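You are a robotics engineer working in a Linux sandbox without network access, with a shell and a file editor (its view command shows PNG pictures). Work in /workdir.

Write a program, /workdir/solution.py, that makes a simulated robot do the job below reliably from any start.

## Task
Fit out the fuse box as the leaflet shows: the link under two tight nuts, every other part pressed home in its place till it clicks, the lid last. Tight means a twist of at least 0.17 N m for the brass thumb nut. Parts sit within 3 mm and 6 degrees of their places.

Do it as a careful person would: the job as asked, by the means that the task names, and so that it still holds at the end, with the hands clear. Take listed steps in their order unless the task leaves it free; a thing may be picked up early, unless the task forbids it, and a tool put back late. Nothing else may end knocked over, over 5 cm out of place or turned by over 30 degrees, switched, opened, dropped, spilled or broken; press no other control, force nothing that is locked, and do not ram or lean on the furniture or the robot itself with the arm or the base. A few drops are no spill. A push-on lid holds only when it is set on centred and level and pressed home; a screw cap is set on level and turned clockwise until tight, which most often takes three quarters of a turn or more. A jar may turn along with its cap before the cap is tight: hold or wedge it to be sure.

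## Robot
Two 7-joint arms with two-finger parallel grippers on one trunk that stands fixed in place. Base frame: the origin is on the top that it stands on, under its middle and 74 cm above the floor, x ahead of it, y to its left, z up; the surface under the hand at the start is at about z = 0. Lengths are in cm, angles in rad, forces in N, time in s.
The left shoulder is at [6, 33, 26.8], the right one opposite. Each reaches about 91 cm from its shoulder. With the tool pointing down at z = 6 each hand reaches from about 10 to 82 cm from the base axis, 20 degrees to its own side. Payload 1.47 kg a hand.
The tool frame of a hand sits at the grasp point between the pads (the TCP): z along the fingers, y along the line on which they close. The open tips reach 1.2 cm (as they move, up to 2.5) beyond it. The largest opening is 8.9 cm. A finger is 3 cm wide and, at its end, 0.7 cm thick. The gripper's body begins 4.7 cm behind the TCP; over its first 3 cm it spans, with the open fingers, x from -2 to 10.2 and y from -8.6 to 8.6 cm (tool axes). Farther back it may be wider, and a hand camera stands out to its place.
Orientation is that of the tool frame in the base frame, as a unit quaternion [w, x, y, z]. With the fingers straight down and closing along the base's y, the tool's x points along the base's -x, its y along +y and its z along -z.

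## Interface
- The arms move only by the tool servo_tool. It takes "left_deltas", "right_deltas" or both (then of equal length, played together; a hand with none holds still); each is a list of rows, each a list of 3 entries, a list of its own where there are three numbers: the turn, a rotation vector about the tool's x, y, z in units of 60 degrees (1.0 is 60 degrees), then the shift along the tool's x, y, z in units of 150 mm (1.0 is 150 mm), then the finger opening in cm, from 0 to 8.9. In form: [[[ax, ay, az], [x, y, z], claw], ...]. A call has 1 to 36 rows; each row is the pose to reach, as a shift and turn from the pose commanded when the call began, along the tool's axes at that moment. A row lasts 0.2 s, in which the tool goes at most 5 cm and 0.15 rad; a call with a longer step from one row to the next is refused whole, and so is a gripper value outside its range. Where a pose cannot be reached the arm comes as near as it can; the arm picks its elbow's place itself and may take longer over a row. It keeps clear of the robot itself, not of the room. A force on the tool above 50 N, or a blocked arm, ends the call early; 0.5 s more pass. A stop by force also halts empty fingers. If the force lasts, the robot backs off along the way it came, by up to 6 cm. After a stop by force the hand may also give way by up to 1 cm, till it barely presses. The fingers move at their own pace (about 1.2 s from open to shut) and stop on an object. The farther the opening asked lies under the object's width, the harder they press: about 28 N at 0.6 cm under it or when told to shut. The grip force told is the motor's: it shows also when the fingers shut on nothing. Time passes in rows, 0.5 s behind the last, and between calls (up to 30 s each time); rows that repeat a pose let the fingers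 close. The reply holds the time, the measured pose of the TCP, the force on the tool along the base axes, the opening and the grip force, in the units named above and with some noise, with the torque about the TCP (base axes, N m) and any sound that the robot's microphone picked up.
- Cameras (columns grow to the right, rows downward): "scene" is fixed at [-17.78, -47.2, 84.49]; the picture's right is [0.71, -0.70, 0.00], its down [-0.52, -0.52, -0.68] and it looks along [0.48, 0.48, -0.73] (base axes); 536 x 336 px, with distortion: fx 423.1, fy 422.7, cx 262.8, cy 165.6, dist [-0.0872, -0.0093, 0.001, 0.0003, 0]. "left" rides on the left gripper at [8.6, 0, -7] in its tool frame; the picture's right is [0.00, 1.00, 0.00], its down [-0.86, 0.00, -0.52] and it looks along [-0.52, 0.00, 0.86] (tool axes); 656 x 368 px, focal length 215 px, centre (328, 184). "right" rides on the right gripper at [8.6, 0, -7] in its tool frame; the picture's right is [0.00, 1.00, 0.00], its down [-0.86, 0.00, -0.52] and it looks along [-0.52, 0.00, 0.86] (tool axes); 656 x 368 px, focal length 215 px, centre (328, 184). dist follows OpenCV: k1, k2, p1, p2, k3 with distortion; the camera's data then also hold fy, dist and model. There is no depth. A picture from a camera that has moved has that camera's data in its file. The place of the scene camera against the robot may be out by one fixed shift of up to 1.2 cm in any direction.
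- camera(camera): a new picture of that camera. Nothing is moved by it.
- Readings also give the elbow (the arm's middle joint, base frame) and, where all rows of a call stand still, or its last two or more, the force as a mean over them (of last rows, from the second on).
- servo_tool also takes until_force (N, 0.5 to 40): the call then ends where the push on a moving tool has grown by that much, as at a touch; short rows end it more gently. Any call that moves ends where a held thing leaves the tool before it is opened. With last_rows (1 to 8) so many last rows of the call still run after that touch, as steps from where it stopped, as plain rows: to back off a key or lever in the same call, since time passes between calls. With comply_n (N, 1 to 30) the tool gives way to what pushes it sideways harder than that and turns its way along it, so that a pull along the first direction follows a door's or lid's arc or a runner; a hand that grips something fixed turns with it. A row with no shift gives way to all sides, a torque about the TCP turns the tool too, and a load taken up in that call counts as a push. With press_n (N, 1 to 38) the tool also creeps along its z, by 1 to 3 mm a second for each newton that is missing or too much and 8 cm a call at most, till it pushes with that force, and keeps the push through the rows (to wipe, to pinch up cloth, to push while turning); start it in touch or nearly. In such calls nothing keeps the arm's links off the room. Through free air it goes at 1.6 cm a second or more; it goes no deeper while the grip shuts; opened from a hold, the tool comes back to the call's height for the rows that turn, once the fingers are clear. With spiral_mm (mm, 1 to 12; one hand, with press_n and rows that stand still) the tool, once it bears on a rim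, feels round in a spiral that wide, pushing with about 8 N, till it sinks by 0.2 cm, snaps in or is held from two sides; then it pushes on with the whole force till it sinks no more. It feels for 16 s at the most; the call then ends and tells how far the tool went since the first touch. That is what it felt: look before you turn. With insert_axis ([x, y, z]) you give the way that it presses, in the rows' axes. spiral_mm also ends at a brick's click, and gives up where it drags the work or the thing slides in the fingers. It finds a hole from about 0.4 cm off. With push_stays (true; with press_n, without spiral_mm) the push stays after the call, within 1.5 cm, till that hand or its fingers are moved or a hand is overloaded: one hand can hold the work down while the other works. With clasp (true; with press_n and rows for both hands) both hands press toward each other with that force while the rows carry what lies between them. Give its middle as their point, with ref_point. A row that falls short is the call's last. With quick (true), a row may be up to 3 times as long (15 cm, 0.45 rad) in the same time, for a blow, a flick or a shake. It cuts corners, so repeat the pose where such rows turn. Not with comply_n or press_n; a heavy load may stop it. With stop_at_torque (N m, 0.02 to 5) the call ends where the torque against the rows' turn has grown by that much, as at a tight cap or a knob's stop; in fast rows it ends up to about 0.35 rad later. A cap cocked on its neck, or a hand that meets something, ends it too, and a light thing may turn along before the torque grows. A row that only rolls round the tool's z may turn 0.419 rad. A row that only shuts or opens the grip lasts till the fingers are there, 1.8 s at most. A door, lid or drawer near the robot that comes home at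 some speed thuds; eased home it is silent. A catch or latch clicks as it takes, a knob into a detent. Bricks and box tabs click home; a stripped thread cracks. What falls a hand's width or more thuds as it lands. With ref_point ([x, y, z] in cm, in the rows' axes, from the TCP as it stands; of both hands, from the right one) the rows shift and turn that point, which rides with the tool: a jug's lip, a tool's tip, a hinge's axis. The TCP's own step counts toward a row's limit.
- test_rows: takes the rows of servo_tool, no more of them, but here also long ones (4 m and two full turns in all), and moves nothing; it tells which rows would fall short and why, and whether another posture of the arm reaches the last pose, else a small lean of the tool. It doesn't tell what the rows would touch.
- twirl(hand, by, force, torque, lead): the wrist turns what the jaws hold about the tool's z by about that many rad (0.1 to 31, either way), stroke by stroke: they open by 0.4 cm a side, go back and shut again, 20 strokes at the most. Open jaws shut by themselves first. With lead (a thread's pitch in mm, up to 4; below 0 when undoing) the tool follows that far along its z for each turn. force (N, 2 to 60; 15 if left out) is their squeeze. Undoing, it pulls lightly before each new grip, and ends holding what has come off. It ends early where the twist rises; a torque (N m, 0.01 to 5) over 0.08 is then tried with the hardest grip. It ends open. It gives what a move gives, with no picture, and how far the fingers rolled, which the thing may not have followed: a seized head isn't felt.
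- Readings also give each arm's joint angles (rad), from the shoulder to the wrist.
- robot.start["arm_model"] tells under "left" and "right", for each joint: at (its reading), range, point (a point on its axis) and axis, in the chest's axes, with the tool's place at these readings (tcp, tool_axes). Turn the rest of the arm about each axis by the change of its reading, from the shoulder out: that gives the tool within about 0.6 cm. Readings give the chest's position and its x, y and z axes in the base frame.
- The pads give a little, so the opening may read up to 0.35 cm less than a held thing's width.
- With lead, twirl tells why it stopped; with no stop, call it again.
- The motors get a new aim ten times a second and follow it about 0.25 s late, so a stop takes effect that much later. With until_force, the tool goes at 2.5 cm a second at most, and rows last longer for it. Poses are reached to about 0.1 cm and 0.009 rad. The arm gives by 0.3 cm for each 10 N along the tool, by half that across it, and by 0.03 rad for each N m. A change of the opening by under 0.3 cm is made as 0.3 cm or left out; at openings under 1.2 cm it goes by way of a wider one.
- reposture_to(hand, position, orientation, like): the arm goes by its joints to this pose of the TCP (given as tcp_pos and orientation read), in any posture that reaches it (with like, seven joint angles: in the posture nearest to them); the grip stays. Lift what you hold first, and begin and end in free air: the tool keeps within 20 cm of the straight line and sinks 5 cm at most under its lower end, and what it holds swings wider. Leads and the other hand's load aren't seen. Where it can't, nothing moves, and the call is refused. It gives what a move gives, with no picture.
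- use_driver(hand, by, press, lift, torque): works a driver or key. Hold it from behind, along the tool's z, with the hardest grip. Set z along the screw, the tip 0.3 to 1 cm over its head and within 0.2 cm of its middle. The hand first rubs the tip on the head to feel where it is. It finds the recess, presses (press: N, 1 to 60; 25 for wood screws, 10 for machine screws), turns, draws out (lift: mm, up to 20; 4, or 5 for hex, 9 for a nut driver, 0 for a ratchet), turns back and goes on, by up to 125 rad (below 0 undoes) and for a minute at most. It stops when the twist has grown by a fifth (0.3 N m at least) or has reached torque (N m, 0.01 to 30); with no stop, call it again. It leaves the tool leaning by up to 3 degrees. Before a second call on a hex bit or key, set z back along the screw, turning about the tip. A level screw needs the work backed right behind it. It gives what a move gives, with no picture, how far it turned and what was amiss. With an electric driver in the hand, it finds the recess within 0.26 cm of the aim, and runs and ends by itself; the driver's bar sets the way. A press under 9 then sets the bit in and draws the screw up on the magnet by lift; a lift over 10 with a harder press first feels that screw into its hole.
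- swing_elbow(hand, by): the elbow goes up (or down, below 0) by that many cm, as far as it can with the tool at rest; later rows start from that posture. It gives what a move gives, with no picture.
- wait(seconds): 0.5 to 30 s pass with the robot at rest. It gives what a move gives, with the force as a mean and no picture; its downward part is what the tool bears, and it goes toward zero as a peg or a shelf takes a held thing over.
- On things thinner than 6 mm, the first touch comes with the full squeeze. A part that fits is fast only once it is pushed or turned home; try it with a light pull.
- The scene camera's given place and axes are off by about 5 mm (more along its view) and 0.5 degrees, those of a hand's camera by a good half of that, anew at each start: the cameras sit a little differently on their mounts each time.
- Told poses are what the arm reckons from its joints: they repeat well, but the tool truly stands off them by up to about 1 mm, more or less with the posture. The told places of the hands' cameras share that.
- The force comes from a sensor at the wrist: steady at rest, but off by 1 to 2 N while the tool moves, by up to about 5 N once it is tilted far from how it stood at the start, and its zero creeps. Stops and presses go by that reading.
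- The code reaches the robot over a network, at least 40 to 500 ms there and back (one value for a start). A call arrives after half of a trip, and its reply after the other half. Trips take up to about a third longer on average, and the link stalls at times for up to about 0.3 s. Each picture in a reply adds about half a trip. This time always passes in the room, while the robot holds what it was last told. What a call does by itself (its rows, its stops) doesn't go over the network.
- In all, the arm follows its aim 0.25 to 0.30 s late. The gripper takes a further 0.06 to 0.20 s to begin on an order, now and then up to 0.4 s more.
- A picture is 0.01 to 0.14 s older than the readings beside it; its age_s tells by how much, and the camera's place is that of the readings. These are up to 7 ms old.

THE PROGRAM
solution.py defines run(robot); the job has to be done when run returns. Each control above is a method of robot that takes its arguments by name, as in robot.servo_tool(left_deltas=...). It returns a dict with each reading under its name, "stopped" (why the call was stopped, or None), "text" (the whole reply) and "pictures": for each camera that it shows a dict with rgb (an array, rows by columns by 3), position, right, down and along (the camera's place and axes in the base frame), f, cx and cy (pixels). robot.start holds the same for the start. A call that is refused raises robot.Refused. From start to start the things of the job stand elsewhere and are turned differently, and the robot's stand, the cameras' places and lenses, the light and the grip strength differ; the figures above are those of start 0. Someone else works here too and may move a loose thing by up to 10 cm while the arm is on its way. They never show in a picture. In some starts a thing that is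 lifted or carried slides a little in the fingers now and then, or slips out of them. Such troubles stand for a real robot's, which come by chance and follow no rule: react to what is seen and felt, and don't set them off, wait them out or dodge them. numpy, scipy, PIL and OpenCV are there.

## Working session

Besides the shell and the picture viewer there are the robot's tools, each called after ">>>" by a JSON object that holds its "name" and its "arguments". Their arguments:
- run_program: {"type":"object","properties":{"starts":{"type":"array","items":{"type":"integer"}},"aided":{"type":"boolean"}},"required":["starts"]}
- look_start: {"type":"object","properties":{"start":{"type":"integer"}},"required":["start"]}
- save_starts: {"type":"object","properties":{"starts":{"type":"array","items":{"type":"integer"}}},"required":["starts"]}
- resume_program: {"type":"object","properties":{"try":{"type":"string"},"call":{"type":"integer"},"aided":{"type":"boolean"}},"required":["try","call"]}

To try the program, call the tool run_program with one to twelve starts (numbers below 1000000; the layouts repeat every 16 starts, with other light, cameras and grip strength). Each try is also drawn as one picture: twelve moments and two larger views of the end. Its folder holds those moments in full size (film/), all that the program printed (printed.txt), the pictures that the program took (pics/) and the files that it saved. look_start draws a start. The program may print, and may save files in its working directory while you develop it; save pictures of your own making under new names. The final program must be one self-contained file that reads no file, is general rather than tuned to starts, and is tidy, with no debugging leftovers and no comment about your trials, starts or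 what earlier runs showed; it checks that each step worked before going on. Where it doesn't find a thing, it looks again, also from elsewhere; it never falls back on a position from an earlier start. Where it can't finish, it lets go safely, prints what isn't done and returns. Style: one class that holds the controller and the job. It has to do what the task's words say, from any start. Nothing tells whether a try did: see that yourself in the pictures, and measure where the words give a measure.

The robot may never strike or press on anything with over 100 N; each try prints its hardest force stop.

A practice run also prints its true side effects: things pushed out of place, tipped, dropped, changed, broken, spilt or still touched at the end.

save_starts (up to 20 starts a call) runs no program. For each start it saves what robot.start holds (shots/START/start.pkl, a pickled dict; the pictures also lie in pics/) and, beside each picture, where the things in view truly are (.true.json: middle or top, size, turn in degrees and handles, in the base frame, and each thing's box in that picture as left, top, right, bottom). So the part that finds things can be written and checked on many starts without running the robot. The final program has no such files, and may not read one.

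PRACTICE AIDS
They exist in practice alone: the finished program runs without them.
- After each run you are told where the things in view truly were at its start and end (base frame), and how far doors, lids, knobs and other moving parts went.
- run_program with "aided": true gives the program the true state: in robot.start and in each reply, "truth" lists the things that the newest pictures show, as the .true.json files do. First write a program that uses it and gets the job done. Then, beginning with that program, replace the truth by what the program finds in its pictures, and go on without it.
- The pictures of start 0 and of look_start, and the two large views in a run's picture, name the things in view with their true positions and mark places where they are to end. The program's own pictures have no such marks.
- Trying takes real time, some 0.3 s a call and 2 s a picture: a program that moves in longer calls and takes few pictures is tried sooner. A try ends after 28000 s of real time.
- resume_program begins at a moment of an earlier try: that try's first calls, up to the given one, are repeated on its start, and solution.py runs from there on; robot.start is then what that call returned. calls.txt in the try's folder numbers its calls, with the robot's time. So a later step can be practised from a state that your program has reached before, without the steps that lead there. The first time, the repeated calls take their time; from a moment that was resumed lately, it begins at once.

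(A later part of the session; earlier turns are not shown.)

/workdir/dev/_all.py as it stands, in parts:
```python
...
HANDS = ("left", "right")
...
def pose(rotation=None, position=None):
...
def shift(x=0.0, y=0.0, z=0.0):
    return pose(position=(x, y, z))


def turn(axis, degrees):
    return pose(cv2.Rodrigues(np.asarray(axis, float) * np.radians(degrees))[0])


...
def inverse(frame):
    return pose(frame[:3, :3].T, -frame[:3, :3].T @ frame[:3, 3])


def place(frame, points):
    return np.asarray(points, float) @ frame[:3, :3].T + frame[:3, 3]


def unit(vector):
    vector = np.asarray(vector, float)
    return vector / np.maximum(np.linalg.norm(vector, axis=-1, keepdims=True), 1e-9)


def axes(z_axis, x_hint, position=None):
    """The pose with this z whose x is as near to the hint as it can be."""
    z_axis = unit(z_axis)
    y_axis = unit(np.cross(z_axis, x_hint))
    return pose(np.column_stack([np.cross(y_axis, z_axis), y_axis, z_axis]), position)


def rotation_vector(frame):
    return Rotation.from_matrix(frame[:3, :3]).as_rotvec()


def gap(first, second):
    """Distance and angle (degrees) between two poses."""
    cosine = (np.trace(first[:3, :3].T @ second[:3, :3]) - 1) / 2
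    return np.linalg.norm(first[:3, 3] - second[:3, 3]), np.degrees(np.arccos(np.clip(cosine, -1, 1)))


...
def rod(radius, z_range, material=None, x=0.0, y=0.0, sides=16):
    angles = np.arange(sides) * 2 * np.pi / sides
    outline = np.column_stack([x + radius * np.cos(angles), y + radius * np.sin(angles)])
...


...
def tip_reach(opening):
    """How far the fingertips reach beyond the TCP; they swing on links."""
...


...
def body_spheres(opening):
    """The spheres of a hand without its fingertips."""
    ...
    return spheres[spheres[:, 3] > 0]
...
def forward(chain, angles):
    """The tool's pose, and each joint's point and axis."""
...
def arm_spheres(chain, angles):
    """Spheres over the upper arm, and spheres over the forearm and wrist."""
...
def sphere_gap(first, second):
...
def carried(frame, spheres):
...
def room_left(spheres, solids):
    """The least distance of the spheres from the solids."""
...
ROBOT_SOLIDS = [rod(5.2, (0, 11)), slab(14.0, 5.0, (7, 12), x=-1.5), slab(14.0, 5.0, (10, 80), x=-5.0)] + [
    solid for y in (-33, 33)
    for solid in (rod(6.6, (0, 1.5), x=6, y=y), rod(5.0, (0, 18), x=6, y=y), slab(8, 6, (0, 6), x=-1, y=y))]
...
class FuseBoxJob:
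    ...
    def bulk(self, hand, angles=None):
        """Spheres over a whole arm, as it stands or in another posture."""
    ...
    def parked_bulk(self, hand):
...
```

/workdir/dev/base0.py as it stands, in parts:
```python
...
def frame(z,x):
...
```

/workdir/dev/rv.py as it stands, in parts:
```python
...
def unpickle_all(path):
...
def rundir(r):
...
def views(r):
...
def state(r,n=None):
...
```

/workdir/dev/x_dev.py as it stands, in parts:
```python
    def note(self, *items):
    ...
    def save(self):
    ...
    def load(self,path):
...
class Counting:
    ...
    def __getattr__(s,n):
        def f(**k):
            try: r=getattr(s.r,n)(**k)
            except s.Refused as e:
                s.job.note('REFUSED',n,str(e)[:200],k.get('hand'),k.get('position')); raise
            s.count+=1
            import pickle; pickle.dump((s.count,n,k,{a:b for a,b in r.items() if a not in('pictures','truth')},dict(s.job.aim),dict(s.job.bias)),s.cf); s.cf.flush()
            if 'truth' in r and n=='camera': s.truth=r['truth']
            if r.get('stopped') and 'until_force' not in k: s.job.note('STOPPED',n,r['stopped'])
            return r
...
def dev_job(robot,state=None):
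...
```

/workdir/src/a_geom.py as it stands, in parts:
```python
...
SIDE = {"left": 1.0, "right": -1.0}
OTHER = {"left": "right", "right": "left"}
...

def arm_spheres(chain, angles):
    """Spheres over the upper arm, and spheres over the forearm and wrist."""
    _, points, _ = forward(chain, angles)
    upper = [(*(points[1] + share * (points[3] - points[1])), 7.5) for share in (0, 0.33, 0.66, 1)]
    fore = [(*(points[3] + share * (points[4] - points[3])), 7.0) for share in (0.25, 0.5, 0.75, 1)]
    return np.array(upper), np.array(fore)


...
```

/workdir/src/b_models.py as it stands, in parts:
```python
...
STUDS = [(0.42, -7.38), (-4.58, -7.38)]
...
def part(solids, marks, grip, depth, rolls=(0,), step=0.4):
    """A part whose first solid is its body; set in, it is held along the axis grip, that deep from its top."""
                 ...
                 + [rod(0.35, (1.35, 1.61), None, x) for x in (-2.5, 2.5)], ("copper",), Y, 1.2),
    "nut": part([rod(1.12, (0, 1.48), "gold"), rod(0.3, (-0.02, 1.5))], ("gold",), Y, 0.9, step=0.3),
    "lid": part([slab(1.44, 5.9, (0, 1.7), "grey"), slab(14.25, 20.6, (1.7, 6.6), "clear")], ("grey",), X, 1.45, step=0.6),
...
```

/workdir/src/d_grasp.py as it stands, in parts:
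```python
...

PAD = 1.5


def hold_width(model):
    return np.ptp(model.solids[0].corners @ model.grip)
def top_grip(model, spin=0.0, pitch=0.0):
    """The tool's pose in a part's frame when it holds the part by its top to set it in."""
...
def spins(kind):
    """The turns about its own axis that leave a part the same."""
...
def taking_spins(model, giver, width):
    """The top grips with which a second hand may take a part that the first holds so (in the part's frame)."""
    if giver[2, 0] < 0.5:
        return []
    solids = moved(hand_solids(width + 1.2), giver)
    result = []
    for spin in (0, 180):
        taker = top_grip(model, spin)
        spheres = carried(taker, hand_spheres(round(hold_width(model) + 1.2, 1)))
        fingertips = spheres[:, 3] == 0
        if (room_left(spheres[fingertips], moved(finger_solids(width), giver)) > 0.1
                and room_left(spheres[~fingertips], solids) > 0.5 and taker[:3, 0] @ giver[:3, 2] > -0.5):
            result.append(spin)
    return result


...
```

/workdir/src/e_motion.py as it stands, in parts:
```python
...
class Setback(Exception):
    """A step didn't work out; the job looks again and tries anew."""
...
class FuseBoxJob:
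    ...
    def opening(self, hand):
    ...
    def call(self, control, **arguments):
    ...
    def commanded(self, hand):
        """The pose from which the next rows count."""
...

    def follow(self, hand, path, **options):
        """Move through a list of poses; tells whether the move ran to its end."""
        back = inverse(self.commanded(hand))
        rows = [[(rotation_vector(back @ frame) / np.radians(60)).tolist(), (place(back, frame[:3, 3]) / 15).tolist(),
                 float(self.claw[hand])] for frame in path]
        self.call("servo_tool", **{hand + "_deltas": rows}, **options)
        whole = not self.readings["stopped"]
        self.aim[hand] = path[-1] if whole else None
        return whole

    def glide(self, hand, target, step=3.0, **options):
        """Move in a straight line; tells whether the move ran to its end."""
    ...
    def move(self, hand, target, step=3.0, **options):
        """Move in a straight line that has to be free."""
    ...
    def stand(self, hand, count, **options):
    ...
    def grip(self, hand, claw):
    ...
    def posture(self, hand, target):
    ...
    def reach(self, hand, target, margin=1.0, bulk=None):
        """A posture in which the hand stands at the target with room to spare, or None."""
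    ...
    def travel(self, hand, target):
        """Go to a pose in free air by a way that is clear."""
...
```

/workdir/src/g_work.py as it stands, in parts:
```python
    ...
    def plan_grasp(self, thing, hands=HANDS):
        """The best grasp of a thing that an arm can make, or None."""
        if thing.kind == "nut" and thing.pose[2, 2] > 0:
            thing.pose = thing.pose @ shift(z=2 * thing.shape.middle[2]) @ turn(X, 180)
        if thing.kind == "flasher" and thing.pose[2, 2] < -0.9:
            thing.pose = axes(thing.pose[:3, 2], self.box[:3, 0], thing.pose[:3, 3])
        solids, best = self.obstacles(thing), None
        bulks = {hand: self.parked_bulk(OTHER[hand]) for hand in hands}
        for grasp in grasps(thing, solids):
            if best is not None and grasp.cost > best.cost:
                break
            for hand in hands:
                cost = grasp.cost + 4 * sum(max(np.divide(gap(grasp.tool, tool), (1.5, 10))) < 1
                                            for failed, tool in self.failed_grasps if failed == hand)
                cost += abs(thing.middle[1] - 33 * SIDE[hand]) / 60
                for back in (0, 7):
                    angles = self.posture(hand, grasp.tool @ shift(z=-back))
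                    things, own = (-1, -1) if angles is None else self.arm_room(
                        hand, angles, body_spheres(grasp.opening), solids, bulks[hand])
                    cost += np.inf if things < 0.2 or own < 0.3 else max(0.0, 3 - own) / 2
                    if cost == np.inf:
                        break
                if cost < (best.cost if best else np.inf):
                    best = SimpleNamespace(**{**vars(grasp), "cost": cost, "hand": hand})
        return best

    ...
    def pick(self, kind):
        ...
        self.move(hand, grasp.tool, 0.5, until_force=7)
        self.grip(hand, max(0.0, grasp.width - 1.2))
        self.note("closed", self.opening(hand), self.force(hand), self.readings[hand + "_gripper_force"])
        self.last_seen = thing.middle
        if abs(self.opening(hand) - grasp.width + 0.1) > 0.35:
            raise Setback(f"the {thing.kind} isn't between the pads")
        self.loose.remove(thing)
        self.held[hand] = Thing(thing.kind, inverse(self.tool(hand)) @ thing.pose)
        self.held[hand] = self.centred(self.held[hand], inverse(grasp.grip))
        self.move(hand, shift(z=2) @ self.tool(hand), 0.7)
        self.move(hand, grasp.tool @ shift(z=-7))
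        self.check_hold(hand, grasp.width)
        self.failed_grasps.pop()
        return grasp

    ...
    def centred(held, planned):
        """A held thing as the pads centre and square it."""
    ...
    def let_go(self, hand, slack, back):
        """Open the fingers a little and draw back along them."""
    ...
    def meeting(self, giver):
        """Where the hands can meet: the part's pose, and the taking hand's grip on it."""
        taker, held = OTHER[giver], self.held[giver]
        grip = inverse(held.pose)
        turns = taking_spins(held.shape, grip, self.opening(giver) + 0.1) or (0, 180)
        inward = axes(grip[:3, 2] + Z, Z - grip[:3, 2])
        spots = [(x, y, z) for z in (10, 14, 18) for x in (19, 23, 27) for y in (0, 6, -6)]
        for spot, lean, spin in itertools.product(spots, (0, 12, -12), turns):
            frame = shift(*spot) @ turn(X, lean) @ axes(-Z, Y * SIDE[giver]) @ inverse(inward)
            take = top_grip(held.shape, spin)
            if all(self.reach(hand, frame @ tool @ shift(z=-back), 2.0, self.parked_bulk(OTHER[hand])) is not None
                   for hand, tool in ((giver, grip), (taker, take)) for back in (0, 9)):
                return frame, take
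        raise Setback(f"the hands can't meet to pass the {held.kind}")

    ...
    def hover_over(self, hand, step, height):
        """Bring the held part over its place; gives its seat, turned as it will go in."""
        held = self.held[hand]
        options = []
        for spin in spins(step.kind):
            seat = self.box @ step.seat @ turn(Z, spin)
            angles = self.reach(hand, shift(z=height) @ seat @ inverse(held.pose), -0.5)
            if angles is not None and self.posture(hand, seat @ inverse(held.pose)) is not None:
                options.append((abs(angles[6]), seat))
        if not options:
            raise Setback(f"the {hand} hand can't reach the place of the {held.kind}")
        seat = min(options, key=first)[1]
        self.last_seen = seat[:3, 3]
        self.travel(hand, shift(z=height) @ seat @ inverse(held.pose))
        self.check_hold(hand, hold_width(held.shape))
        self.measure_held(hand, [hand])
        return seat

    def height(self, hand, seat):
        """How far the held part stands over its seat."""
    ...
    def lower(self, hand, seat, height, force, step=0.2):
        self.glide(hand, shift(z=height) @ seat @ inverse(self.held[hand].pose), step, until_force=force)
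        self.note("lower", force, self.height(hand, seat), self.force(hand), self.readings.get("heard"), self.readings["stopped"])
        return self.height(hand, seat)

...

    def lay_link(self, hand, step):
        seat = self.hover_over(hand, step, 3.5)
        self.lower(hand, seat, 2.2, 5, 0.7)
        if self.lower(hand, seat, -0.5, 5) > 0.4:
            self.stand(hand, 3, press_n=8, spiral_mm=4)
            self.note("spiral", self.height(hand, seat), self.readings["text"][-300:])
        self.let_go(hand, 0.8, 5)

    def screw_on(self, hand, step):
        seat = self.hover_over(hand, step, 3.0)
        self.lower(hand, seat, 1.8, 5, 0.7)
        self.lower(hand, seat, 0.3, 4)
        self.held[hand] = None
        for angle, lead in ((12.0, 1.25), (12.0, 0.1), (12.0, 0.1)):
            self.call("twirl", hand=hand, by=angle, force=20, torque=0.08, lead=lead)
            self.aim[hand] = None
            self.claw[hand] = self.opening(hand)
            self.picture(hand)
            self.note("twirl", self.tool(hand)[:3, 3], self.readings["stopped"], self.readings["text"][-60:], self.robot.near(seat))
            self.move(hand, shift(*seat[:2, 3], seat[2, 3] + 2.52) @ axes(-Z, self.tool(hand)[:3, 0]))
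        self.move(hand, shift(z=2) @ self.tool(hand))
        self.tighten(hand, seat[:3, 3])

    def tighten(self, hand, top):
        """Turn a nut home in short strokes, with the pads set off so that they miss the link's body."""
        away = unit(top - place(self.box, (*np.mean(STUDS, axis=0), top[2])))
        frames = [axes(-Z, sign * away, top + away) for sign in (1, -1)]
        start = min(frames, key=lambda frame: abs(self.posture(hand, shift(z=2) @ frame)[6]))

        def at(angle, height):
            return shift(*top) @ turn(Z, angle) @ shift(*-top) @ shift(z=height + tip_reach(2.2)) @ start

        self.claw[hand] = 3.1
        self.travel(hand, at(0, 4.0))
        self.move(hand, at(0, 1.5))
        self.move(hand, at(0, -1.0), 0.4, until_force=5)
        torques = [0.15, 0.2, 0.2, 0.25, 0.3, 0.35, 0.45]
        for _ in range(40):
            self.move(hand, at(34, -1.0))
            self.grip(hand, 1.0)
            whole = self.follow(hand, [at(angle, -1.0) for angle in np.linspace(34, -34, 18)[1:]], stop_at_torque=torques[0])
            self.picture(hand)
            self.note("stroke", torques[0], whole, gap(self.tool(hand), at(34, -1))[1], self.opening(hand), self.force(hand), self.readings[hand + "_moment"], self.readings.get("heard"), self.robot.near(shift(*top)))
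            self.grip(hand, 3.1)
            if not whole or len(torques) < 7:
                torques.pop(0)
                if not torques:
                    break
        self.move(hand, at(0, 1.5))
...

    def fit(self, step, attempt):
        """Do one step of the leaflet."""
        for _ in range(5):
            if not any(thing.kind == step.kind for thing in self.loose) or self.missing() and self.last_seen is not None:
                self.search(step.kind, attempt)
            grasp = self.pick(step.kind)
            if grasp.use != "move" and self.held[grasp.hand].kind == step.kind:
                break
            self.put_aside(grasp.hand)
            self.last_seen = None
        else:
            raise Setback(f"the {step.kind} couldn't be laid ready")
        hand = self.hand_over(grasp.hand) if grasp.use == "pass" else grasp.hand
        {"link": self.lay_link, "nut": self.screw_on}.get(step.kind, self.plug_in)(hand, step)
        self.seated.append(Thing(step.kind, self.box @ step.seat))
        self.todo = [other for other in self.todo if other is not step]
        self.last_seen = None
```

```bash
cd /workdir
python3 - <<'E'
def sub(f,a,b,n=1):
    s=open(f).read(); assert a in s,(f,a); open(f,'w').write(s.replace(a,b) if n==0 else s.replace(a,b,n))
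sub('src/e_motion.py','''    def follow(self, hand, path, **options):
        """Move through a list of poses; tells whether the move ran to its end."""
        back = inverse(self.commanded(hand))
        rows = [[(rotation_vector(back @ frame) / np.radians(60)).tolist(), (place(back, frame[:3, 3]) / 15).tolist(),
                 float(self.claw[hand])] for frame in path]
''','''    def follow(self, hand, path, claws=None, **options):
        """Move through a list of poses and openings; tells whether the move ran to its end."""
        back, claws = inverse(self.commanded(hand)), claws or [self.claw[hand]] * len(path)
        rows = [[(rotation_vector(back @ frame) / np.radians(60)).tolist(), (place(back, frame[:3, 3]) / 15).tolist(),
                 float(claw)] for frame, claw in zip(path, claws)]
        self.claw[hand] = claws[-1]
''')
s=open('src/g_work.py').read()
old=s[s.index('    def screw_on'):s.index('    def fit(self')]
new='''    def screw_on(self, hand, step):
        """Slip a nut onto its stud, spin it down while it stands over the link's body, and tighten it."""
        seat = self.slip_on(hand, step, 0.65)
        self.held[hand] = None
        self.grip(hand, NUT + 0.8)
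        self.move(hand, shift(*seat[:2, 3], seat[2, 3] + 2.55) @ axes(-Z, self.tool(hand)[:3, 0]), 0.5)
        self.aim[hand] = None
        self.call("twirl", hand=hand, by=13.0, force=15)
        self.note("twirl", self.tool(hand)[:3, 3], self.opening(hand), self.readings["text"][-60:])
        self.claw[hand] = NUT + 0.9
        self.move(hand, shift(z=2.5) @ self.tool(hand))
        self.tighten(hand, seat[:3, 3])

    def tighten(self, hand, top):
        """Turn a nut home in short strokes, with the pads set off so that they miss the link's body."""
        away = unit(top - place(self.box, (*np.mean(STUDS, axis=0), top[2])))
        frames = [axes(-Z, sign * away, top + away + tip_reach(NUT) * Z) for sign in (1, -1)]
        start = min(frames, key=lambda frame: abs(self.posture(hand, frame)[6]))

        def at(angle, height=-1.0):
            return shift(*top) @ turn(Z, angle) @ shift(*-top) @ shift(z=height) @ start

        def stroke(torque):
            """Grip anew and turn; gives the angle after which the nut held against that torque, if it did."""
            now = np.degrees(rotation_vector(self.commanded(hand) @ inverse(start))[2])
            path = [self.commanded(hand)] + [at(angle) for angle in np.linspace(now, SWING, 11)] + [at(SWING)] * 2
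            if not self.follow(hand, path, [NUT + 0.8] * 12 + [NUT - 1.2] * 2) or abs(self.opening(hand) - NUT) > 0.3:
                raise Setback("the nut isn't on its stud")
            if self.follow(hand, [at(angle) for angle in np.linspace(SWING, -SWING, 18)[1:]], stop_at_torque=torque):
                return np.inf
            self.note("stroke", torque, gap(self.tool(hand), at(SWING))[1], self.readings[hand + "_moment"])
            return gap(self.tool(hand), at(SWING))[1]

        self.travel(hand, at(0, 4.0))
        self.move(hand, at(0, 1.8))
        self.move(hand, at(0), 0.4, until_force=6)
        for count in range(40):
            if stroke(0.18) < np.inf:
                stroke(0.3)
                stroke(0.3)
                if stroke(0.2) < 12:
                    break
        else:
            raise Setback("the nut doesn't get tight")
        self.grip(hand, NUT + 0.8)
        self.move(hand, at(0, 1.2))
        self.grip(hand, 0.0)
        self.glide(hand, at(0, -0.5), 0.15, until_force=4)
        proud = self.tool(hand)[2, 3] - tip_reach(0.0) - top[2]
        self.note("top", count, proud)
        self.move(hand, at(0, 5.0))
        if proud > 0.18:
            raise Setback("the nut has jammed above the link")

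'''
s=s.replace(old,new)
old=s[s.index('    def lay_link'):s.index('    def screw_on')]
new='''    def slip_on(self, hand, step, rest):
        """Lower a part over the studs till it rests at that height over its seat; gives the seat."""
        seat = self.hover_over(hand, step, 3.3)
        self.lower(hand, seat, 2.1, 5, 0.7)
        if self.lower(hand, seat, rest - 0.6, 4) > rest + 0.3:
            self.stand(hand, 3, press_n=6, spiral_mm=4)
            self.note("spiral", self.height(hand, seat), self.readings["text"][-300:])
            self.aim[hand] = None
            if self.height(hand, seat) > rest + 0.3:
                raise Setback(f"the {step.kind} doesn't slip onto its stud")
        return seat

    def lay_link(self, hand, step):
        self.slip_on(hand, step, 0.0)
        self.let_go(hand, 0.8, 5)

'''
s=s.replace(old,new)
s=s.replace('''            angles = self.reach(hand, shift(z=height) @ seat @ inverse(held.pose), -0.5)
            if angles is not None and self.posture(hand, seat @ inverse(held.pose)) is not None:
''','''            tool = seat @ inverse(held.pose)
            if step.kind == "nut" and abs(tool[:3, 1] @ self.box[:3, 1]) < 0.966:
                continue
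            angles = self.reach(hand, shift(z=height) @ tool, -0.5)
            if angles is not None and self.posture(hand, tool) is not None:
''')
open('src/g_work.py','w').write(s)
sub('src/d_grasp.py','PAD = 1.5\n','PAD = 1.5\nNUT = 2.24\nSWING = 34.0\n')
sub('src/g_work.py','''        self.held[hand] = self.centred(self.held[hand], inverse(grasp.grip))
''','''        planned = top_grip(thing.shape) if thing.kind == "nut" and grasp.use == "set" else grasp.grip
        self.held[hand] = self.centred(self.held[hand], inverse(planned))
''')
sub('src/g_work.py','''        for spin in spins(step.kind):
            seat = self.box @ step.seat @ turn(Z, spin)
            tool = seat @ inverse(held.pose)
            if step.kind == "nut" and abs(tool[:3, 1] @ self.box[:3, 1]) < 0.966:
                continue
''','''        for spin in (0, 180):
            seat = self.box @ step.seat @ turn(Z, spin)
            tool = seat @ inverse(held.pose)
''')
sub('src/b_models.py','part([rod(1.12, (0, 1.48), "gold"), rod(0.3, (-0.02, 1.5))]','part([rod(1.12, (0, 1.46), "gold"), rod(0.3, (-0.01, 1.47))]')
E
cat > dev/x_run.py <<'E'


def run(robot):
    j=dev_job(robot,'/workdir/runs/014_start0/state_0069.pkl')
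    for step in j.todo[:7]:
        j.fit(step,0); j.save()
E
./mk dev/x_dev.py dev/x_run.py
```

```text
1779 solution.py
```

>>> {"name": "resume_program", "arguments": {"try": "014_start0", "call": 69, "aided": true}}

```text
start 0: the program crashed; ended at 1422 s after 308 calls; force stops 0; side effects: fb nut2 is still touched; picture: runs/018_start0/film.png
truly, at the start (base frame, cm): copper link middle [18.3, 30.5, 0.8], turned -32.0 degrees; brass thumb nut middle [29.8, 21.4, 0.8], turned -161.0 degrees; brass thumb nut middle [26.3, 45.8, 0.8], turned -143.0 degrees; brown relay middle [36.9, -38.3, 1.4], turned -52.0 degrees; white relay middle [49.0, -8.0, 1.4], turned -95.0 degrees; round flasher middle [18.2, -20.5, 1.4], turned -172.0 degrees; black relay middle [53.7, -25.0, 1.4], turned -124.0 degrees; purple relay middle [51.0, 4.8, 1.4], turned -80.0 degrees; red fuse middle [37.5, -31.3, 0.5], turned 98.0 degrees; yellow fuse middle [15.6, -12.3, 0.5], turned -18.0 degrees; green fuse middle [20.5, -5.8, 0.5], turned -5.0 degrees; blue fuse middle [49.7, -15.7, 0.5], turned 91.0 degrees; orange fuse middle [17.8, 6.5, 0.5], turned -134.0 degrees; green fuse middle [44.9, 1.6, 1.0], turned 0.0 degrees; yellow fuse middle [13.6, -3.4, 0.5], turned -142.0 degrees; red fuse middle [62.9, -24.5, 0.5], turned -133.0 degrees
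truly, at the end (base frame, cm): copper link middle [32.8, -4.4, 5.4], turned 90.0 degrees; brass thumb nut middle [35.4, -4.4, 5.6], turned -109.0 degrees; brass thumb nut middle [30.4, -4.4, 5.6], turned -91.0 degrees; brown relay middle [36.9, -38.3, 1.4], turned -52.0 degrees; white relay middle [49.0, -8.0, 1.4], turned -95.0 degrees; round flasher middle [18.2, -20.5, 1.4], turned -172.0 degrees; black relay middle [53.7, -25.0, 1.4], turned -124.0 degrees; purple relay middle [51.0, 4.8, 1.4], turned -80.0 degrees; red fuse middle [37.5, -31.3, 0.5], turned 98.0 degrees; yellow fuse middle [15.6, -12.3, 0.5], turned -18.0 degrees; green fuse middle [20.5, -5.8, 0.5], turned -5.0 degrees; blue fuse middle [49.7, -15.7, 0.5], turned 91.0 degrees; orange fuse middle [17.8, 6.5, 0.5], turned -134.0 degrees; green fuse middle [44.9, 1.6, 1.0], turned 0.0 degrees; orange fuse middle [19.8, -42.1, 0.5], turned 125.0 degrees; yellow fuse middle [13.6, -3.4, 0.5], turned -142.0 degrees
Traceback (most recent call last):
  File "solution.py", line 1779, in run
    j.fit(step,0); j.save()
    ~~~~~^^^^^^^^
  File "solution.py", line 1706, in fit
    {"link": self.lay_link, "nut": self.screw_on}.get(step.kind, self.plug_in)(hand, step)
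    ~~~~~~~~~~~~~~~~~~~~~~~~~~~~~~~~~~~~~~~~~~~~~~~~~~~~~~~~~~~~~~~~~~~~~~~~~~^^^^^^^^^^^^
  File "solution.py", line 1650, in screw_on
    self.tighten(hand, seat[:3, 3])
    ~~~~~~~~~~~~^^^^^^^^^^^^^^^^^^^
  File "solution.py", line 1682, in tighten
    raise Setback("the nut doesn't get tight")
<run_path>.Setback: the nut doesn't get tight
```

```bash
cd /workdir; grep -v "STOPPED servo_tool stopped in row .* torque" runs/018*/log.txt | cut -c1-220
```

```text
[75 t195] review nut nut 0.23 0.27 [29.83 21.42  0.74] [-0.  0. -1.]
[75 t195] grasp nut left set 0.19 3.44 [29.83 21.42  3.07] [-0.  0. -1.]
[79 t205] closed 2.28 [ 0.2  0.1 -0.3] 27.40
[84 t213] held nut ['left'] 23.99 16.71 [0.26 1.  ] [-0.85  0.06  0.72] [-0.   -8.47  0.  ]
[85 t216] lower 5 2.08 [ 0.2  0.1 -0.4] None None
[86 t219] lower 4 0.56 [0.2 0.2 0.3] None stopped in row 10 (left hand): the force on the tool changed by as much as was asked; the commanded pose now lies on the row's line, as far along as the tool got
[89 t264] twirl [35.39 -4.36  8.93] 3.48 .0, 0.0], [0.0, 0.0, 1.0]]
fingers rolled: 13.003
strokes: 5
[136 t476] stroke 0.18 67.40 [0.05, -0.03, 0.03]
[140 t494] stroke 0.30 2.86 [0.04, 0.0, -0.02]
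[142 t500] stroke 0.20 2.17 [-0.02, 0.0, -0.04]
[146 t509] top 20 -0.01
[153 t522] review nut nut 0.15 0.24 [26.32 45.74  0.74] [-0. -0. -1.]
[155 t526] review nut nut 0.17 0.21 [26.33 45.74  0.74] [ 0.  0. -1.]
[157 t533] review nut nut 0.22 0.22 [26.35 45.74  0.74] [-0. -0. -1.]
[157 t533] grasp nut left set 0.21 3.44 [26.35 45.74  3.07] [ 0.  0. -1.]
[161 t548] closed 2.24 [0.2 0.  0.3] 28.10
[167 t558] held nut ['left'] 32.69 20.79 [0.28 0.95] [-0.89  0.04  0.75] [ 0.   -9.72  0.  ]
[168 t561] lower 5 2.17 [0.2 0.2 0. ] None None
[169 t564] lower 4 0.54 [0.4 0.2 0.7] None stopped in row 10 (left hand): the force on the tool changed by as much as was asked; the commanded pose now lies on the row's line, as far along as the tool got
[172 t609] twirl [30.41 -4.35  8.85] 3.40 .0, 0.0], [0.0, 0.0, 1.0]]
fingers rolled: 13.003
strokes: 5
[219 t823] stroke 0.18 64.79 [0.01, 0.06, 0.0]
[221 t833] stroke 0.30 48.19 [0.09, 0.03, -0.07]
[223 t841] stroke 0.30 14.60 [0.09, 0.02, -0.01]
[225 t848] stroke 0.20 13.54 [0.11, 0.01, -0.11]
[227 t856] stroke 0.18 12.85 [0.09, 0.01, -0.09]
[229 t863] stroke 0.30 14.71 [0.06, -0.02, -0.07]
[231 t871] stroke 0.30 14.71 [0.05, 0.0, -0.04]
[233 t879] stroke 0.20 13.07 [0.06, 0.01, -0.07]
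[235 t887] stroke 0.18 13.07 [0.08, 0.0, -0.14]
[237 t894] stroke 0.30 14.60 [0.06, -0.05, 0.07]
[239 t902] stroke 0.30 15.30 [0.03, 0.01, 0.01]
[241 t910] stroke 0.20 13.43 [0.02, -0.04, -0.13]
[243 t917] stroke 0.18 13.32 [0.07, -0.06, -0.12]
[245 t924] stroke 0.30 14.94 [0.03, -0.04, -0.04]
[247 t932] stroke 0.30 16.45 [0.01, 0.01, 0.03]
[249 t939] stroke 0.20 13.32 [0.06, 0.02, -0.12]
[251 t946] stroke 0.18 12.26 [0.04, -0.08, -0.14]
[253 t953] stroke 0.30 16.11 [0.07, -0.04, 0.01]
[255 t961] stroke 0.30 15.75 [0.11, 0.0, -0.03]
[257 t968] stroke 0.20 14.02 [0.05, -0.06, -0.08]
[259 t977] stroke 0.18 12.96 [0.03, -0.02, -0.19]
[261 t984] stroke 0.30 14.47 [0.06, 0.02, -0.08]
[263 t992] stroke 0.30 15.16 [0.08, 0.03, -0.06]
[265 t1000] stroke 0.20 14.24 [0.08, -0.09, -0.11]
[267 t1007] stroke 0.18 12.73 [0.11, 0.0, -0.16]
[269 t1014] stroke 0.30 14.94 [0.03, 0.0, -0.04]
[271 t1022] stroke 0.30 15.75 [0.07, -0.01, -0.04]
[273 t1030] stroke 0.20 14.13 [0.07, -0.04, -0.12]
[275 t1037] stroke 0.18 13.20 [0.09, -0.02, -0.11]
[277 t1044] stroke 0.30 15.99 [-0.01, -0.08, 0.01]
[279 t1052] stroke 0.30 16.67 [0.02, -0.01, -0.02]
[281 t1060] stroke 0.20 14.71 [0.16, -0.03, -0.15]
[283 t1067] stroke 0.18 16.33 [0.07, -0.01, -0.04]
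[285 t1074] stroke 0.30 18.18 [0.06, 0.0, -0.02]
[287 t1081] stroke 0.30 17.14 [0.01, -0.06, -0.06]
[289 t1089] stroke 0.20 16.45 [0.05, -0.06, -0.08]
[291 t1096] stroke 0.18 15.41 [0.06, -0.01, -0.15]
[293 t1104] stroke 0.30 20.50 [0.04, 0.03, -0.01]
[295 t1112] stroke 0.30 17.50 [0.0, 0.03, 0.0]
[297 t1119] stroke 0.20 15.63 [0.09, -0.02, -0.16]
[299 t1127] stroke 0.18 15.30 [0.06, -0.03, -0.17]
[301 t1134] stroke 0.30 17.61 [0.17, 0.0, -0.05]
[303 t1142] stroke 0.30 17.61 [0.09, -0.06, -0.09]
[305 t1149] stroke 0.20 15.64 [0.13, -0.06, -0.17]
[307 t1157] stroke 0.18 16.45 [0.04, -0.09, -0.12]
[309 t1164] stroke 0.30 18.18 [0.02, -0.06, -0.04]
[311 t1172] stroke 0.30 17.50 [0.11, -0.01, -0.04]
[313 t1179] stroke 0.20 16.92 [0.04, -0.06, -0.12]
[315 t1187] stroke 0.18 16.56 [0.09, -0.05, -0.12]
[317 t1195] stroke 0.30 18.42 [0.09, -0.02, -0.01]
[319 t1203] stroke 0.30 18.42 [0.07, -0.05, -0.03]
[321 t1210] stroke 0.20 15.99 [0.05, -0.08, -0.17]
[323 t1218] stroke 0.18 16.67 [0.06, -0.01, -0.16]
[325 t1225] stroke 0.30 20.38 [0.08, -0.04, 0.0]
[327 t1233] stroke 0.30 17.95 [0.08, -0.05, -0.07]
[329 t1240] stroke 0.20 16.67 [0.09, -0.02, -0.14]
[331 t1248] stroke 0.18 16.22 [0.04, -0.11, -0.17]
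[333 t1255] stroke 0.30 19.46 [0.07, -0.01, 0.01]
[335 t1263] stroke 0.30 18.31 [0.06, -0.04, -0.06]
[337 t1271] stroke 0.20 16.80 [0.0, -0.06, -0.14]
[339 t1278] stroke 0.18 16.80 [0.0, -0.02, -0.12]
[341 t1286] stroke 0.30 19.23 [0.08, -0.04, -0.01]
[343 t1294] stroke 0.30 20.28 [0.05, -0.03, -0.05]
[345 t1302] stroke 0.20 17.50 [0.04, -0.07, -0.16]
[347 t1309] stroke 0.18 16.92 [-0.05, -0.09, -0.13]
[349 t1316] stroke 0.30 18.99 [0.09, 0.04, -0.01]
[351 t1324] stroke 0.30 20.16 [-0.02, -0.02, 0.06]
[353 t1332] stroke 0.20 18.31 [0.01, -0.04, -0.09]
[355 t1338] stroke 0.18 1.22 [0.04, -0.04, -0.18]
[357 t1346] stroke 0.30 19.23 [0.05, -0.05, 0.0]
[359 t1354] stroke 0.30 19.69 [-0.03, 0.0, -0.01]
[361 t1362] stroke 0.20 17.72 [0.11, 0.02, -0.09]
[363 t1369] stroke 0.18 17.37 [0.05, -0.06, -0.13]
[365 t1377] stroke 0.30 19.80 [0.08, -0.02, 0.03]
[367 t1385] stroke 0.30 20.27 [0.08, -0.02, -0.04]
[369 t1393] stroke 0.20 17.73 [0.09, 0.0, -0.09]
[371 t1399] stroke 0.18 2.73 [0.05, -0.02, -0.16]
[373 t1407] stroke 0.30 19.12 [0.03, -0.01, -0.02]
[375 t1414] stroke 0.30 19.80 [0.1, -0.04, -0.03]
[377 t1422] stroke 0.20 18.07 [0.08, -0.06, -0.13]
```

```bash
cd /workdir && python3 - <<'E'
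def sub(f,a,b,n=1):
    s=open(f).read(); assert a in s,(f,a); open(f,'w').write(s.replace(a,b) if n==0 else s.replace(a,b,n))
sub('src/g_work.py','''np.linspace(now, SWING, 11)] + [at(SWING)] * 2
            if not self.follow(hand, path, [NUT + 0.8] * 12 + [NUT - 1.2] * 2)''','''np.linspace(now, SWING, 10)[1:]] + [at(SWING)]
            if not self.follow(hand, path, [NUT + 0.8] * 10 + [NUT - 1.2])''')
sub('src/g_work.py','''            if self.follow(hand, [at(angle) for angle in np.linspace(SWING, -SWING, 18)[1:]], stop_at_torque=torque):
''','''            torque -= np.clip(self.readings[hand + "_moment"][2], -0.15, 0.0)
            if self.follow(hand, [at(angle) for angle in np.linspace(SWING, -SWING, 12)[1:]], stop_at_torque=torque):
''')
sub('src/g_work.py','''                stroke(0.3)
                stroke(0.3)
                if stroke(0.2) < 12:''','''                stroke(0.3)
                if stroke(0.2) < 35:''')
sub('src/g_work.py','by=13.0','by=14.5')
sub('src/g_work.py','''self.readings.get("heard"), self.readings["stopped"])''','''self.readings.get("heard"), str(self.readings["stopped"])[:17])''')
s=open('dev/x_dev.py').read()
s=s.replace("and 'until_force' not in k:","and not('as was asked' in r['stopped'] or 'amount asked' in r['stopped']):")
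open('dev/x_dev.py','w').write(s)
E
cat > dev/x_run.py <<'E'


def run(robot):
    j=dev_job(robot,'/workdir/runs/014_start0/state_0069.pkl')
    j.todo=j.todo[2:]
    for step in j.todo[:5]:
        j.fit(step,0); j.save()
E
./mk dev/x_dev.py dev/x_run.py
```

```text
1780 solution.py
```

>>> {"name": "resume_program", "arguments": {"try": "014_start0", "call": 69, "aided": true}}

```text
start 0: the program crashed; ended at 220 s after 17 calls; force stops 0; side effects: fb relay brown is still touched; picture: runs/019_start0/film.png
truly, at the start (base frame, cm): copper link middle [18.3, 30.5, 0.8], turned -32.0 degrees; brass thumb nut middle [29.8, 21.4, 0.8], turned -161.0 degrees; brass thumb nut middle [26.3, 45.8, 0.8], turned -143.0 degrees; brown relay middle [36.9, -38.3, 1.4], turned -52.0 degrees; white relay middle [49.0, -8.0, 1.4], turned -95.0 degrees; round flasher middle [18.2, -20.5, 1.4], turned -172.0 degrees; black relay middle [53.7, -25.0, 1.4], turned -124.0 degrees; purple relay middle [51.0, 4.8, 1.4], turned -80.0 degrees; red fuse middle [37.5, -31.3, 0.5], turned 98.0 degrees; yellow fuse middle [15.6, -12.3, 0.5], turned -18.0 degrees; green fuse middle [20.5, -5.8, 0.5], turned -5.0 degrees; blue fuse middle [49.7, -15.7, 0.5], turned 91.0 degrees; orange fuse middle [17.8, 6.5, 0.5], turned -134.0 degrees; green fuse middle [44.9, 1.6, 1.0], turned 0.0 degrees; yellow fuse middle [13.6, -3.4, 0.5], turned -142.0 degrees; red fuse middle [62.9, -24.5, 0.5], turned -133.0 degrees
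truly, at the end (base frame, cm): copper link middle [32.8, -4.4, 5.4], turned 90.0 degrees; brass thumb nut middle [29.8, 21.4, 0.8], turned -161.0 degrees; brass thumb nut middle [26.3, 45.8, 0.8], turned -143.0 degrees; brown relay middle [22.9, 4.7, 8.7], turned -90.0 degrees; white relay middle [49.0, -8.0, 1.4], turned -95.0 degrees; round flasher middle [18.2, -20.5, 1.4], turned -172.0 degrees; black relay middle [53.7, -25.0, 1.4], turned -124.0 degrees; purple relay middle [51.0, 4.8, 1.4], turned -80.0 degrees; red fuse middle [37.5, -31.3, 0.5], turned 98.0 degrees; yellow fuse middle [15.6, -12.3, 0.5], turned -18.0 degrees; green fuse middle [20.5, -5.8, 0.5], turned -5.0 degrees; blue fuse middle [49.7, -15.7, 0.5], turned 91.0 degrees; orange fuse middle [17.8, 6.5, 0.5], turned -134.0 degrees; green fuse middle [44.9, 1.6, 1.0], turned 0.0 degrees; yellow fuse middle [13.6, -3.4, 0.5], turned -142.0 degrees; blue fuse middle [39.0, -17.9, 0.5], turned 39.0 degrees
Traceback (most recent call last):
  File "solution.py", line 1102, in call
    self.readings = getattr(self.robot, control)(**arguments)
                    ~~~~~~~~~~~~~~~~~~~~~~~~~~~~^^^^^^^^^^^^^
  File "solution.py", line 1750, in f
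    try: r=getattr(s.r,n)(**k)
           ~~~~~~~~~~~~~~^^^^^
Refused: it found no way there; nothing moved

The above exception was the direct cause of the following exception:

Traceback (most recent call last):
  File "solution.py", line 1780, in run
    j.fit(step,0); j.save()
    ~~~~~^^^^^^^^
  File "solution.py", line 1705, in fit
    hand = self.hand_over(grasp.hand) if grasp.use == "pass" else grasp.hand
           ~~~~~~~~~~~~~~^^^^^^^^^^^^
  File "solution.py", line 1561, in hand_over
    self.travel(taker, frame @ take @ shift(z=-9))
    ~~~~~~~~~~~^^^^^^^^^^^^^^^^^^^^^^^^^^^^^^^^^^^
  File "solution.py", line 1249, in travel
    self.swing(hand, station, angles)
    ~~~~~~~~~~^^^^^^^^^^^^^^^^^^^^^^^
  File "solution.py", line 1209, in swing
    self.call("reposture_to", hand=hand, position=told[:3, 3].tolist(),
    ~~~~~~~~~^^^^^^^^^^^^^^^^^^^^^^^^^^^^^^^^^^^^^^^^^^^^^^^^^^^^^^^^^^
  File "solution.py", line 1104, in call
    raise Setback(f"{control} was refused: {refusal}") from refusal
<run_path>.Setback: reposture_to was refused: it found no way there; nothing moved
```

```bash
cd /workdir; cat runs/019*/log.txt | cut -c1-220
```

```text
[77 t200] review brown relay brown relay 0.31 0.31 [ 36.9  -38.3    1.38] [-0.  1. -0.]
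[77 t200] grasp brown relay right pass 1.09 3.95 [ 37.48 -39.04   2.6 ] [-0. -0. -1.]
[80 t209] closed 2.81 [ 0.1 -0.3  0.5] 27.80
[85 t219] REFUSED reposture_to it found no way there; nothing moved left [23.012539319134017, 13.277554290656939, 17.356598174083047]
```

```bash
cd /workdir && cat dev/x_reach.py; cat > /tmp/a.py <<'E'
from rv import *
j=state('014',69)
def info(h,T):
    q=j.posture(h,T)
    if q is None: return None
    up,fore=arm_spheres(j.chains[h],q); hs=carried(T,body_spheres(4.0))
    P=forward(j.chains[h],q)[1]
    return q.round(2),round(sphere_gap(hs,up),1),round(sphere_gap(fore[2:],up[:1]),1),round(room_left(np.vstack([hs,fore]),ROBOT_SOLIDS),1),P[5].round(0)
C=unpickle_all('runs/019_start0/calls.pkl')
for n,name,k,r,aim,b in C:
    if name=='reposture_to':
        w,x,y,z=k['orientation']; T=pose(Rotation.from_quat([x,y,z,w]).as_matrix(),k['position']); print(n,k['hand'],T[:3,3],T[:3,2],T[:3,0],info(k['hand'],T),r[k['hand']+'_joint angles'])
r=C[-1][3]; j.readings=r
for xs in (1,-1):
    T=axes((0,-.707,-.707),(xs,0,0),(23,13.3,17.4)); print(info('left',T))
    q=j.posture('left',T)
    if q is not None: print(sphere_gap(j.bulk('left',q),j.bulk('right')))
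E
./py /tmp/a.py
```

```text
def run(robot):
    import pickle
    j=FuseBoxJob(robot); rng=np.random.default_rng(0); out=[]
    j.park('right')
    j.travel('left',upright((32,15,20),90))
    for k in range(260):
        if k<170:
            r=rng.uniform(11,27); a=np.radians(rng.uniform(-110,60)); p=(6+r*np.cos(a),33+r*np.sin(a),rng.uniform(2.7,9))
        elif k<220:
            r=rng.uniform(8,20); a=np.radians(rng.uniform(-30,110)); p=(6+r*np.cos(a),-33+r*np.sin(a),rng.uniform(2.7,9))
        else:
            p=(rng.uniform(3,14),rng.uniform(-14,14),rng.uniform(2.7,9))
        T=upright(p,rng.uniform(-90,270))
        q=posture(j.chains['left'],1,T)
        ch=inverse(j.tool('left'))@T
        r=robot.test_rows(left_deltas=[[(rotation_vector(ch)/np.radians(60)).tolist(),(ch[:3,3]/15).tolist(),4.0]])
        out.append((T,q,r['text']))
    pickle.dump((out,dict(j.readings)),open('reach.pkl','wb'))
70 left [24.013 59.938 28.017] [-0. -0. -1.] [ 0.766  0.643 -0.   ] (array([-0.98, -0.53,  0.  ,  2.38, -0.  ,  1.29, -0.28]), np.float64(19.9), np.float64(16.4), np.float64(20.1), array([20., 54., 53.])) [-0.99, -0.532, 0.003, 2.384, 0.007, 1.286, -0.291]
72 right [ 35.848 -39.054  10.974] [ 0.085  0.066 -0.994] [0.785 0.61  0.108] (array([-0.23, -0.42, -0.01,  2.84,  0.13,  0.66, -1.01]), np.float64(16.1), np.float64(5.0), np.float64(10.1), array([ 27., -38.,  35.])) [-0.25, -0.417, 0.005, 2.838, 0.145, 0.663, -1.016]
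76 right [ 37.493 -38.965   9.604] [-0. -0. -1.] [ 0.614 -0.789  0.   ] (array([-0.19, -0.27,  0.  ,  2.75,  0.  ,  0.66,  0.72]), np.float64(19.2), np.float64(7.4), np.float64(12.6), array([ 30., -38.,  34.])) [-0.213, -0.276, 0.026, 2.751, 0.014, 0.663, 0.714]
83 right [22.987  1.147 11.046] [ 0.     0.707 -0.707] [ 0.    -0.707 -0.707] (array([ 2.33, -0.82, -1.28,  2.95,  0.88, -0.4 ,  1.49]), np.float64(11.1), np.float64(2.2), np.float64(6.4), array([ 15., -16.,  29.])) [2.325, -0.808, -1.276, 2.953, 0.864, -0.391, 1.515]
(array([-0.8 , -1.63,  0.8 ,  3.08,  1.47,  2.16, -0.51]), np.float64(6.5), np.float64(-1.2), np.float64(4.5), array([16., 28., 38.]))
9.987127573546903
(array([-0.8 , -1.63,  0.8 ,  3.08,  1.47,  2.15,  2.63]), np.float64(5.8), np.float64(-1.2), np.float64(4.5), array([16., 28., 38.]))
9.987066107568394
```

```bash
cd /workdir && ls runs/*/reach.pkl; cat > /tmp/a.py <<'E'
from rv import *
j=state('014',69)
out,r=pickle.load(open(glob.glob('runs/*/reach.pkl')[-1],'rb'))
rows=[]
for T,q,t in out[:170]:
    q=j.posture('left',T); k=0 if 'every row' in t else 1 if 'another posture' in t else 2
    if q is None: rows.append((-99,0,0,0,k)); continue
    up,fore=arm_spheres(j.chains['left'],q); hs=carried(T,body_spheres(4.0))
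    rows.append((sphere_gap(fore[2:],up[:1]),q[3],room_left(np.vstack([hs,fore]),ROBOT_SOLIDS),np.hypot(T[0,3]-6,T[1,3]-33),k))
rows=np.array(rows)
for lo,hi in((-100,-50),(-9,-1),(-1,0),(0,1),(1,2),(2,3),(3,4),(4,6),(6,20)):
    m=(rows[:,0]>=lo)&(rows[:,0]<hi); print(lo,hi,np.bincount(rows[m,4].astype(int),minlength=3),rows[m,1:4].mean(0) if m.any() else '')
print(j.chains['left'].high,j.chains['left'].low)
for r in('014','017','018'):
  try: C=unpickle_all(rundir(r)+'/calls.pkl')
  except: continue
  print(sorted({round(sphere_gap(arm_spheres(j.chains[h],np.array(c[3][h+'_joint angles']))[1][2:],arm_spheres(j.chains[h],np.array(c[3][h+'_joint angles']))[0][:1]),0) for c in C if 'time' in c[3] and 'left_joint angles' in c[3] for h in HANDS})[:4])
T=axes((-0.22,-0.34,-0.91),(1,0,0),(18.68,31.09,3.3))
for a in (0,):
  for T in [np.array(pickle.load(open('runs/014_start0/views.pkl','rb'))['tool'])]+[v.tool for v in views('014') if v.n in(54,56)]:
    q=j.posture('left',T); up,fore=arm_spheres(j.chains['left'],q); print(T[:3,3],q,sphere_gap(fore[2:],up[:1]))
E
./py /tmp/a.py
```

```text
runs/011_start0/reach.pkl
-100 -50 [18 26 29] [0. 0. 0.]
-9 -1 [41  4  2] [ 3.079  4.455 20.957]
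-1 0 [15  0  1] [ 3.054  4.285 23.58 ]
0 1 [16  1  3] [ 3.013  4.023 24.809]
1 2 [7 0 2] [ 2.982  3.813 25.688]
2 3 [4 0 1] [ 2.946  4.028 26.635]
3 4 [0 0 0] 
4 6 [0 0 0] 
6 20 [0 0 0] 
[2.974 1.979 2.974 3.079 2.974 3.027 2.974] [-2.974 -1.945 -2.974  0.028 -2.974 -1.578 -2.974]
[np.float64(0.0), np.float64(2.0), np.float64(3.0), np.float64(15.0)]
[np.float64(-1.0), np.float64(0.0), np.float64(1.0), np.float64(2.0)]
[28.99 20.   27.4 ] [ 0.43  -0.568 -0.003  2.4    0.096  1.51  -2.729] 15.953212870091129
[22.7  27.67 12.83] [ 0.351 -0.898  0.002  3.004 -0.036  1.188 -0.195] 0.7487290254059911
[20.19 33.44  9.69] [-0.39  -0.77  -0.008  3.053  0.246  1.215 -2.657] -0.5384889784672424
```

```bash
cd /workdir && cat > /tmp/a.py <<'E'
from rv import *
j=state('014',69)
for x in (18,22,26):
  for z in (9,14):
    for tilt in (0,20,35,50):
      out=[]
      for back in (0,9):
        for xh in ((0,-1,1),(0,1,-1)):
          T=shift(x,0,z)@turn(Y,tilt)@axes((0,-.707,-.707),xh)@shift(z=-back-1.5)
          q=j.posture('left',T); out.append('   --- unreachable ---   ' if q is None else ' '.join(f'{a:5.2f}' for a in q[[1,2,3,5,6]]))
      print(x,z,tilt,'|',out[0],'|',out[2],'|',out[1][-5:],out[3][-5:])
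E
./py /tmp/a.py
```

```text
18 9 0 | -1.04 -1.30  3.08 -0.70 -1.67 |    --- unreachable ---    |  1.47 --   
18 9 20 | -0.29 -0.01  2.91  0.67 -1.93 | -0.69 -0.01  3.01  0.95 -1.60 |  1.21  1.54
18 9 35 | -0.14 -0.01  2.82  0.93 -1.79 | -0.36 -0.01  2.83  1.17 -1.63 |  1.35  1.51
18 9 50 |  0.04 -0.01  2.72  1.15 -1.68 | -0.06 -0.01  2.67  1.33 -1.59 |  1.46  1.55
18 14 0 | -0.73 -0.55  3.08 -0.15 -1.52 |    --- unreachable ---    |  1.63 --   
18 14 20 | -0.51 -0.01  2.93  0.68 -1.62 | -0.84 -0.01  2.95  1.08 -1.42 |  1.52  1.72
18 14 35 | -0.34 -0.01  2.84  0.97 -1.57 | -0.51 -0.01  2.80  1.28 -1.47 |  1.58  1.67
18 14 50 | -0.15 -0.01  2.74  1.20 -1.51 | -0.22 -0.01  2.66  1.43 -1.45 |  1.63  1.69
22 9 0 | -0.87 -1.28  3.03 -0.44 -1.66 |    --- unreachable ---    |  1.48 --   
22 9 20 | -0.19 -0.01  2.82  0.73 -1.94 | -0.50 -0.01  2.88  0.98 -1.70 |  1.20  1.44
22 9 35 | -0.05 -0.01  2.72  0.98 -1.78 | -0.22 -0.01  2.70  1.19 -1.66 |  1.36  1.48
22 9 50 |  0.12 -0.01  2.60  1.19 -1.66 |  0.05 -0.01  2.54  1.36 -1.58 |  1.48  1.56
22 14 0 | -0.52 -0.01  2.93  0.34 -1.93 | -1.07 -0.01  3.08  0.76 -1.40 |  1.21  1.74
22 14 20 | -0.39 -0.01  2.84  0.77 -1.69 | -0.64 -0.01  2.83  1.10 -1.53 |  1.45  1.61
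22 14 35 | -0.23 -0.01  2.73  1.03 -1.60 | -0.35 -0.01  2.67  1.29 -1.52 |  1.54  1.62
22 14 50 | -0.04 -0.01  2.62  1.25 -1.51 | -0.09 -0.01  2.53  1.45 -1.46 |  1.63  1.68
26 9 0 | -0.21 -0.01  2.81  0.47 -2.35 | -0.69 -0.01  3.00  0.65 -1.84 |  0.79  1.30
26 9 20 | -0.10 -0.01  2.72  0.79 -1.95 | -0.35 -0.01  2.75  1.01 -1.76 |  1.20  1.38
26 9 35 |  0.05 -0.01  2.60  1.02 -1.77 | -0.09 -0.01  2.57  1.22 -1.67 |  1.37  1.47
26 9 50 |  0.21 -0.01  2.48  1.23 -1.64 |  0.15 -0.01  2.40  1.39 -1.57 |  1.51  1.58
26 14 0 | -0.41 -0.01  2.85  0.45 -1.99 | -0.84 -0.01  2.96  0.78 -1.61 |  1.15  1.54
26 14 20 | -0.27 -0.01  2.73  0.83 -1.73 | -0.47 -0.01  2.71  1.12 -1.61 |  1.41  1.54
26 14 35 | -0.11 -0.01  2.61  1.08 -1.61 | -0.21 -0.01  2.54  1.31 -1.54 |  1.53  1.60
26 14 50 |  0.06 -0.01  2.50  1.29 -1.51 |  0.03 -0.01  2.39  1.48 -1.46 |  1.63  1.68
```

```bash
cd /workdir && cat > dev/sub.py <<'E'
def sub(f,a,b,n=1):
    f='/workdir/src/'+f if '/' not in f else f
    s=open(f).read(); assert a in s,(f,a); open(f,'w').write(s.replace(a,b) if n==0 else s.replace(a,b,n))
def cut(f,a,b,new):
    f='/workdir/src/'+f if '/' not in f else f
    s=open(f).read(); i=s.index(a); k=s.index(b,i) if b else len(s); open(f,'w').write(s[:i]+new+s[k:])
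E
./py - <<'E'
from sub import *
sub('a_geom.py','def arm_spheres(','''def strain(angles):
    """How cramped a posture is: 0 unless the arm leans far back, folds up or twists its elbow aside."""
    return np.maximum(0, [-0.8 - angles[1], angles[3] - 2.95, abs(angles[2]) - 0.3]) @ (4, 10, 2)


def arm_spheres(''')
cut('g_work.py','''        spots = [(x, y, z) for z in (10, 14, 18)''','''        raise Setback(f"the hands can't meet''','''        spots = [(x, y, z) for z in (10, 13, 17) for x in (21, 25) for y in (0, 6, -6)]
        bulks = {hand: self.parked_bulk(OTHER[hand]) for hand in HANDS}
        for spot, tilt, lean, spin in itertools.product(spots, (30, 45), (0, 15, -15), turns):
            frame = shift(*spot) @ turn(Y, tilt) @ turn(X, lean) @ axes(-Z, Y * SIDE[giver]) @ inverse(inward)
            take = top_grip(held.shape, spin)
            postures = (self.reach(hand, frame @ tool @ shift(z=-back), 2.0, bulks[hand])
                        for hand, tool in ((giver, grip), (taker, take)) for back in (0, 9))
            if all(angles is not None and strain(angles) < 0.2 for angles in postures):
                return frame, take
''')
sub('g_work.py','else max(0.0, 3 - own) / 2','else max(0.0, 3 - own) / 2 + strain(angles)')
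E
./mk dev/x_dev.py dev/x_run.py
```

```text
1787 solution.py
```

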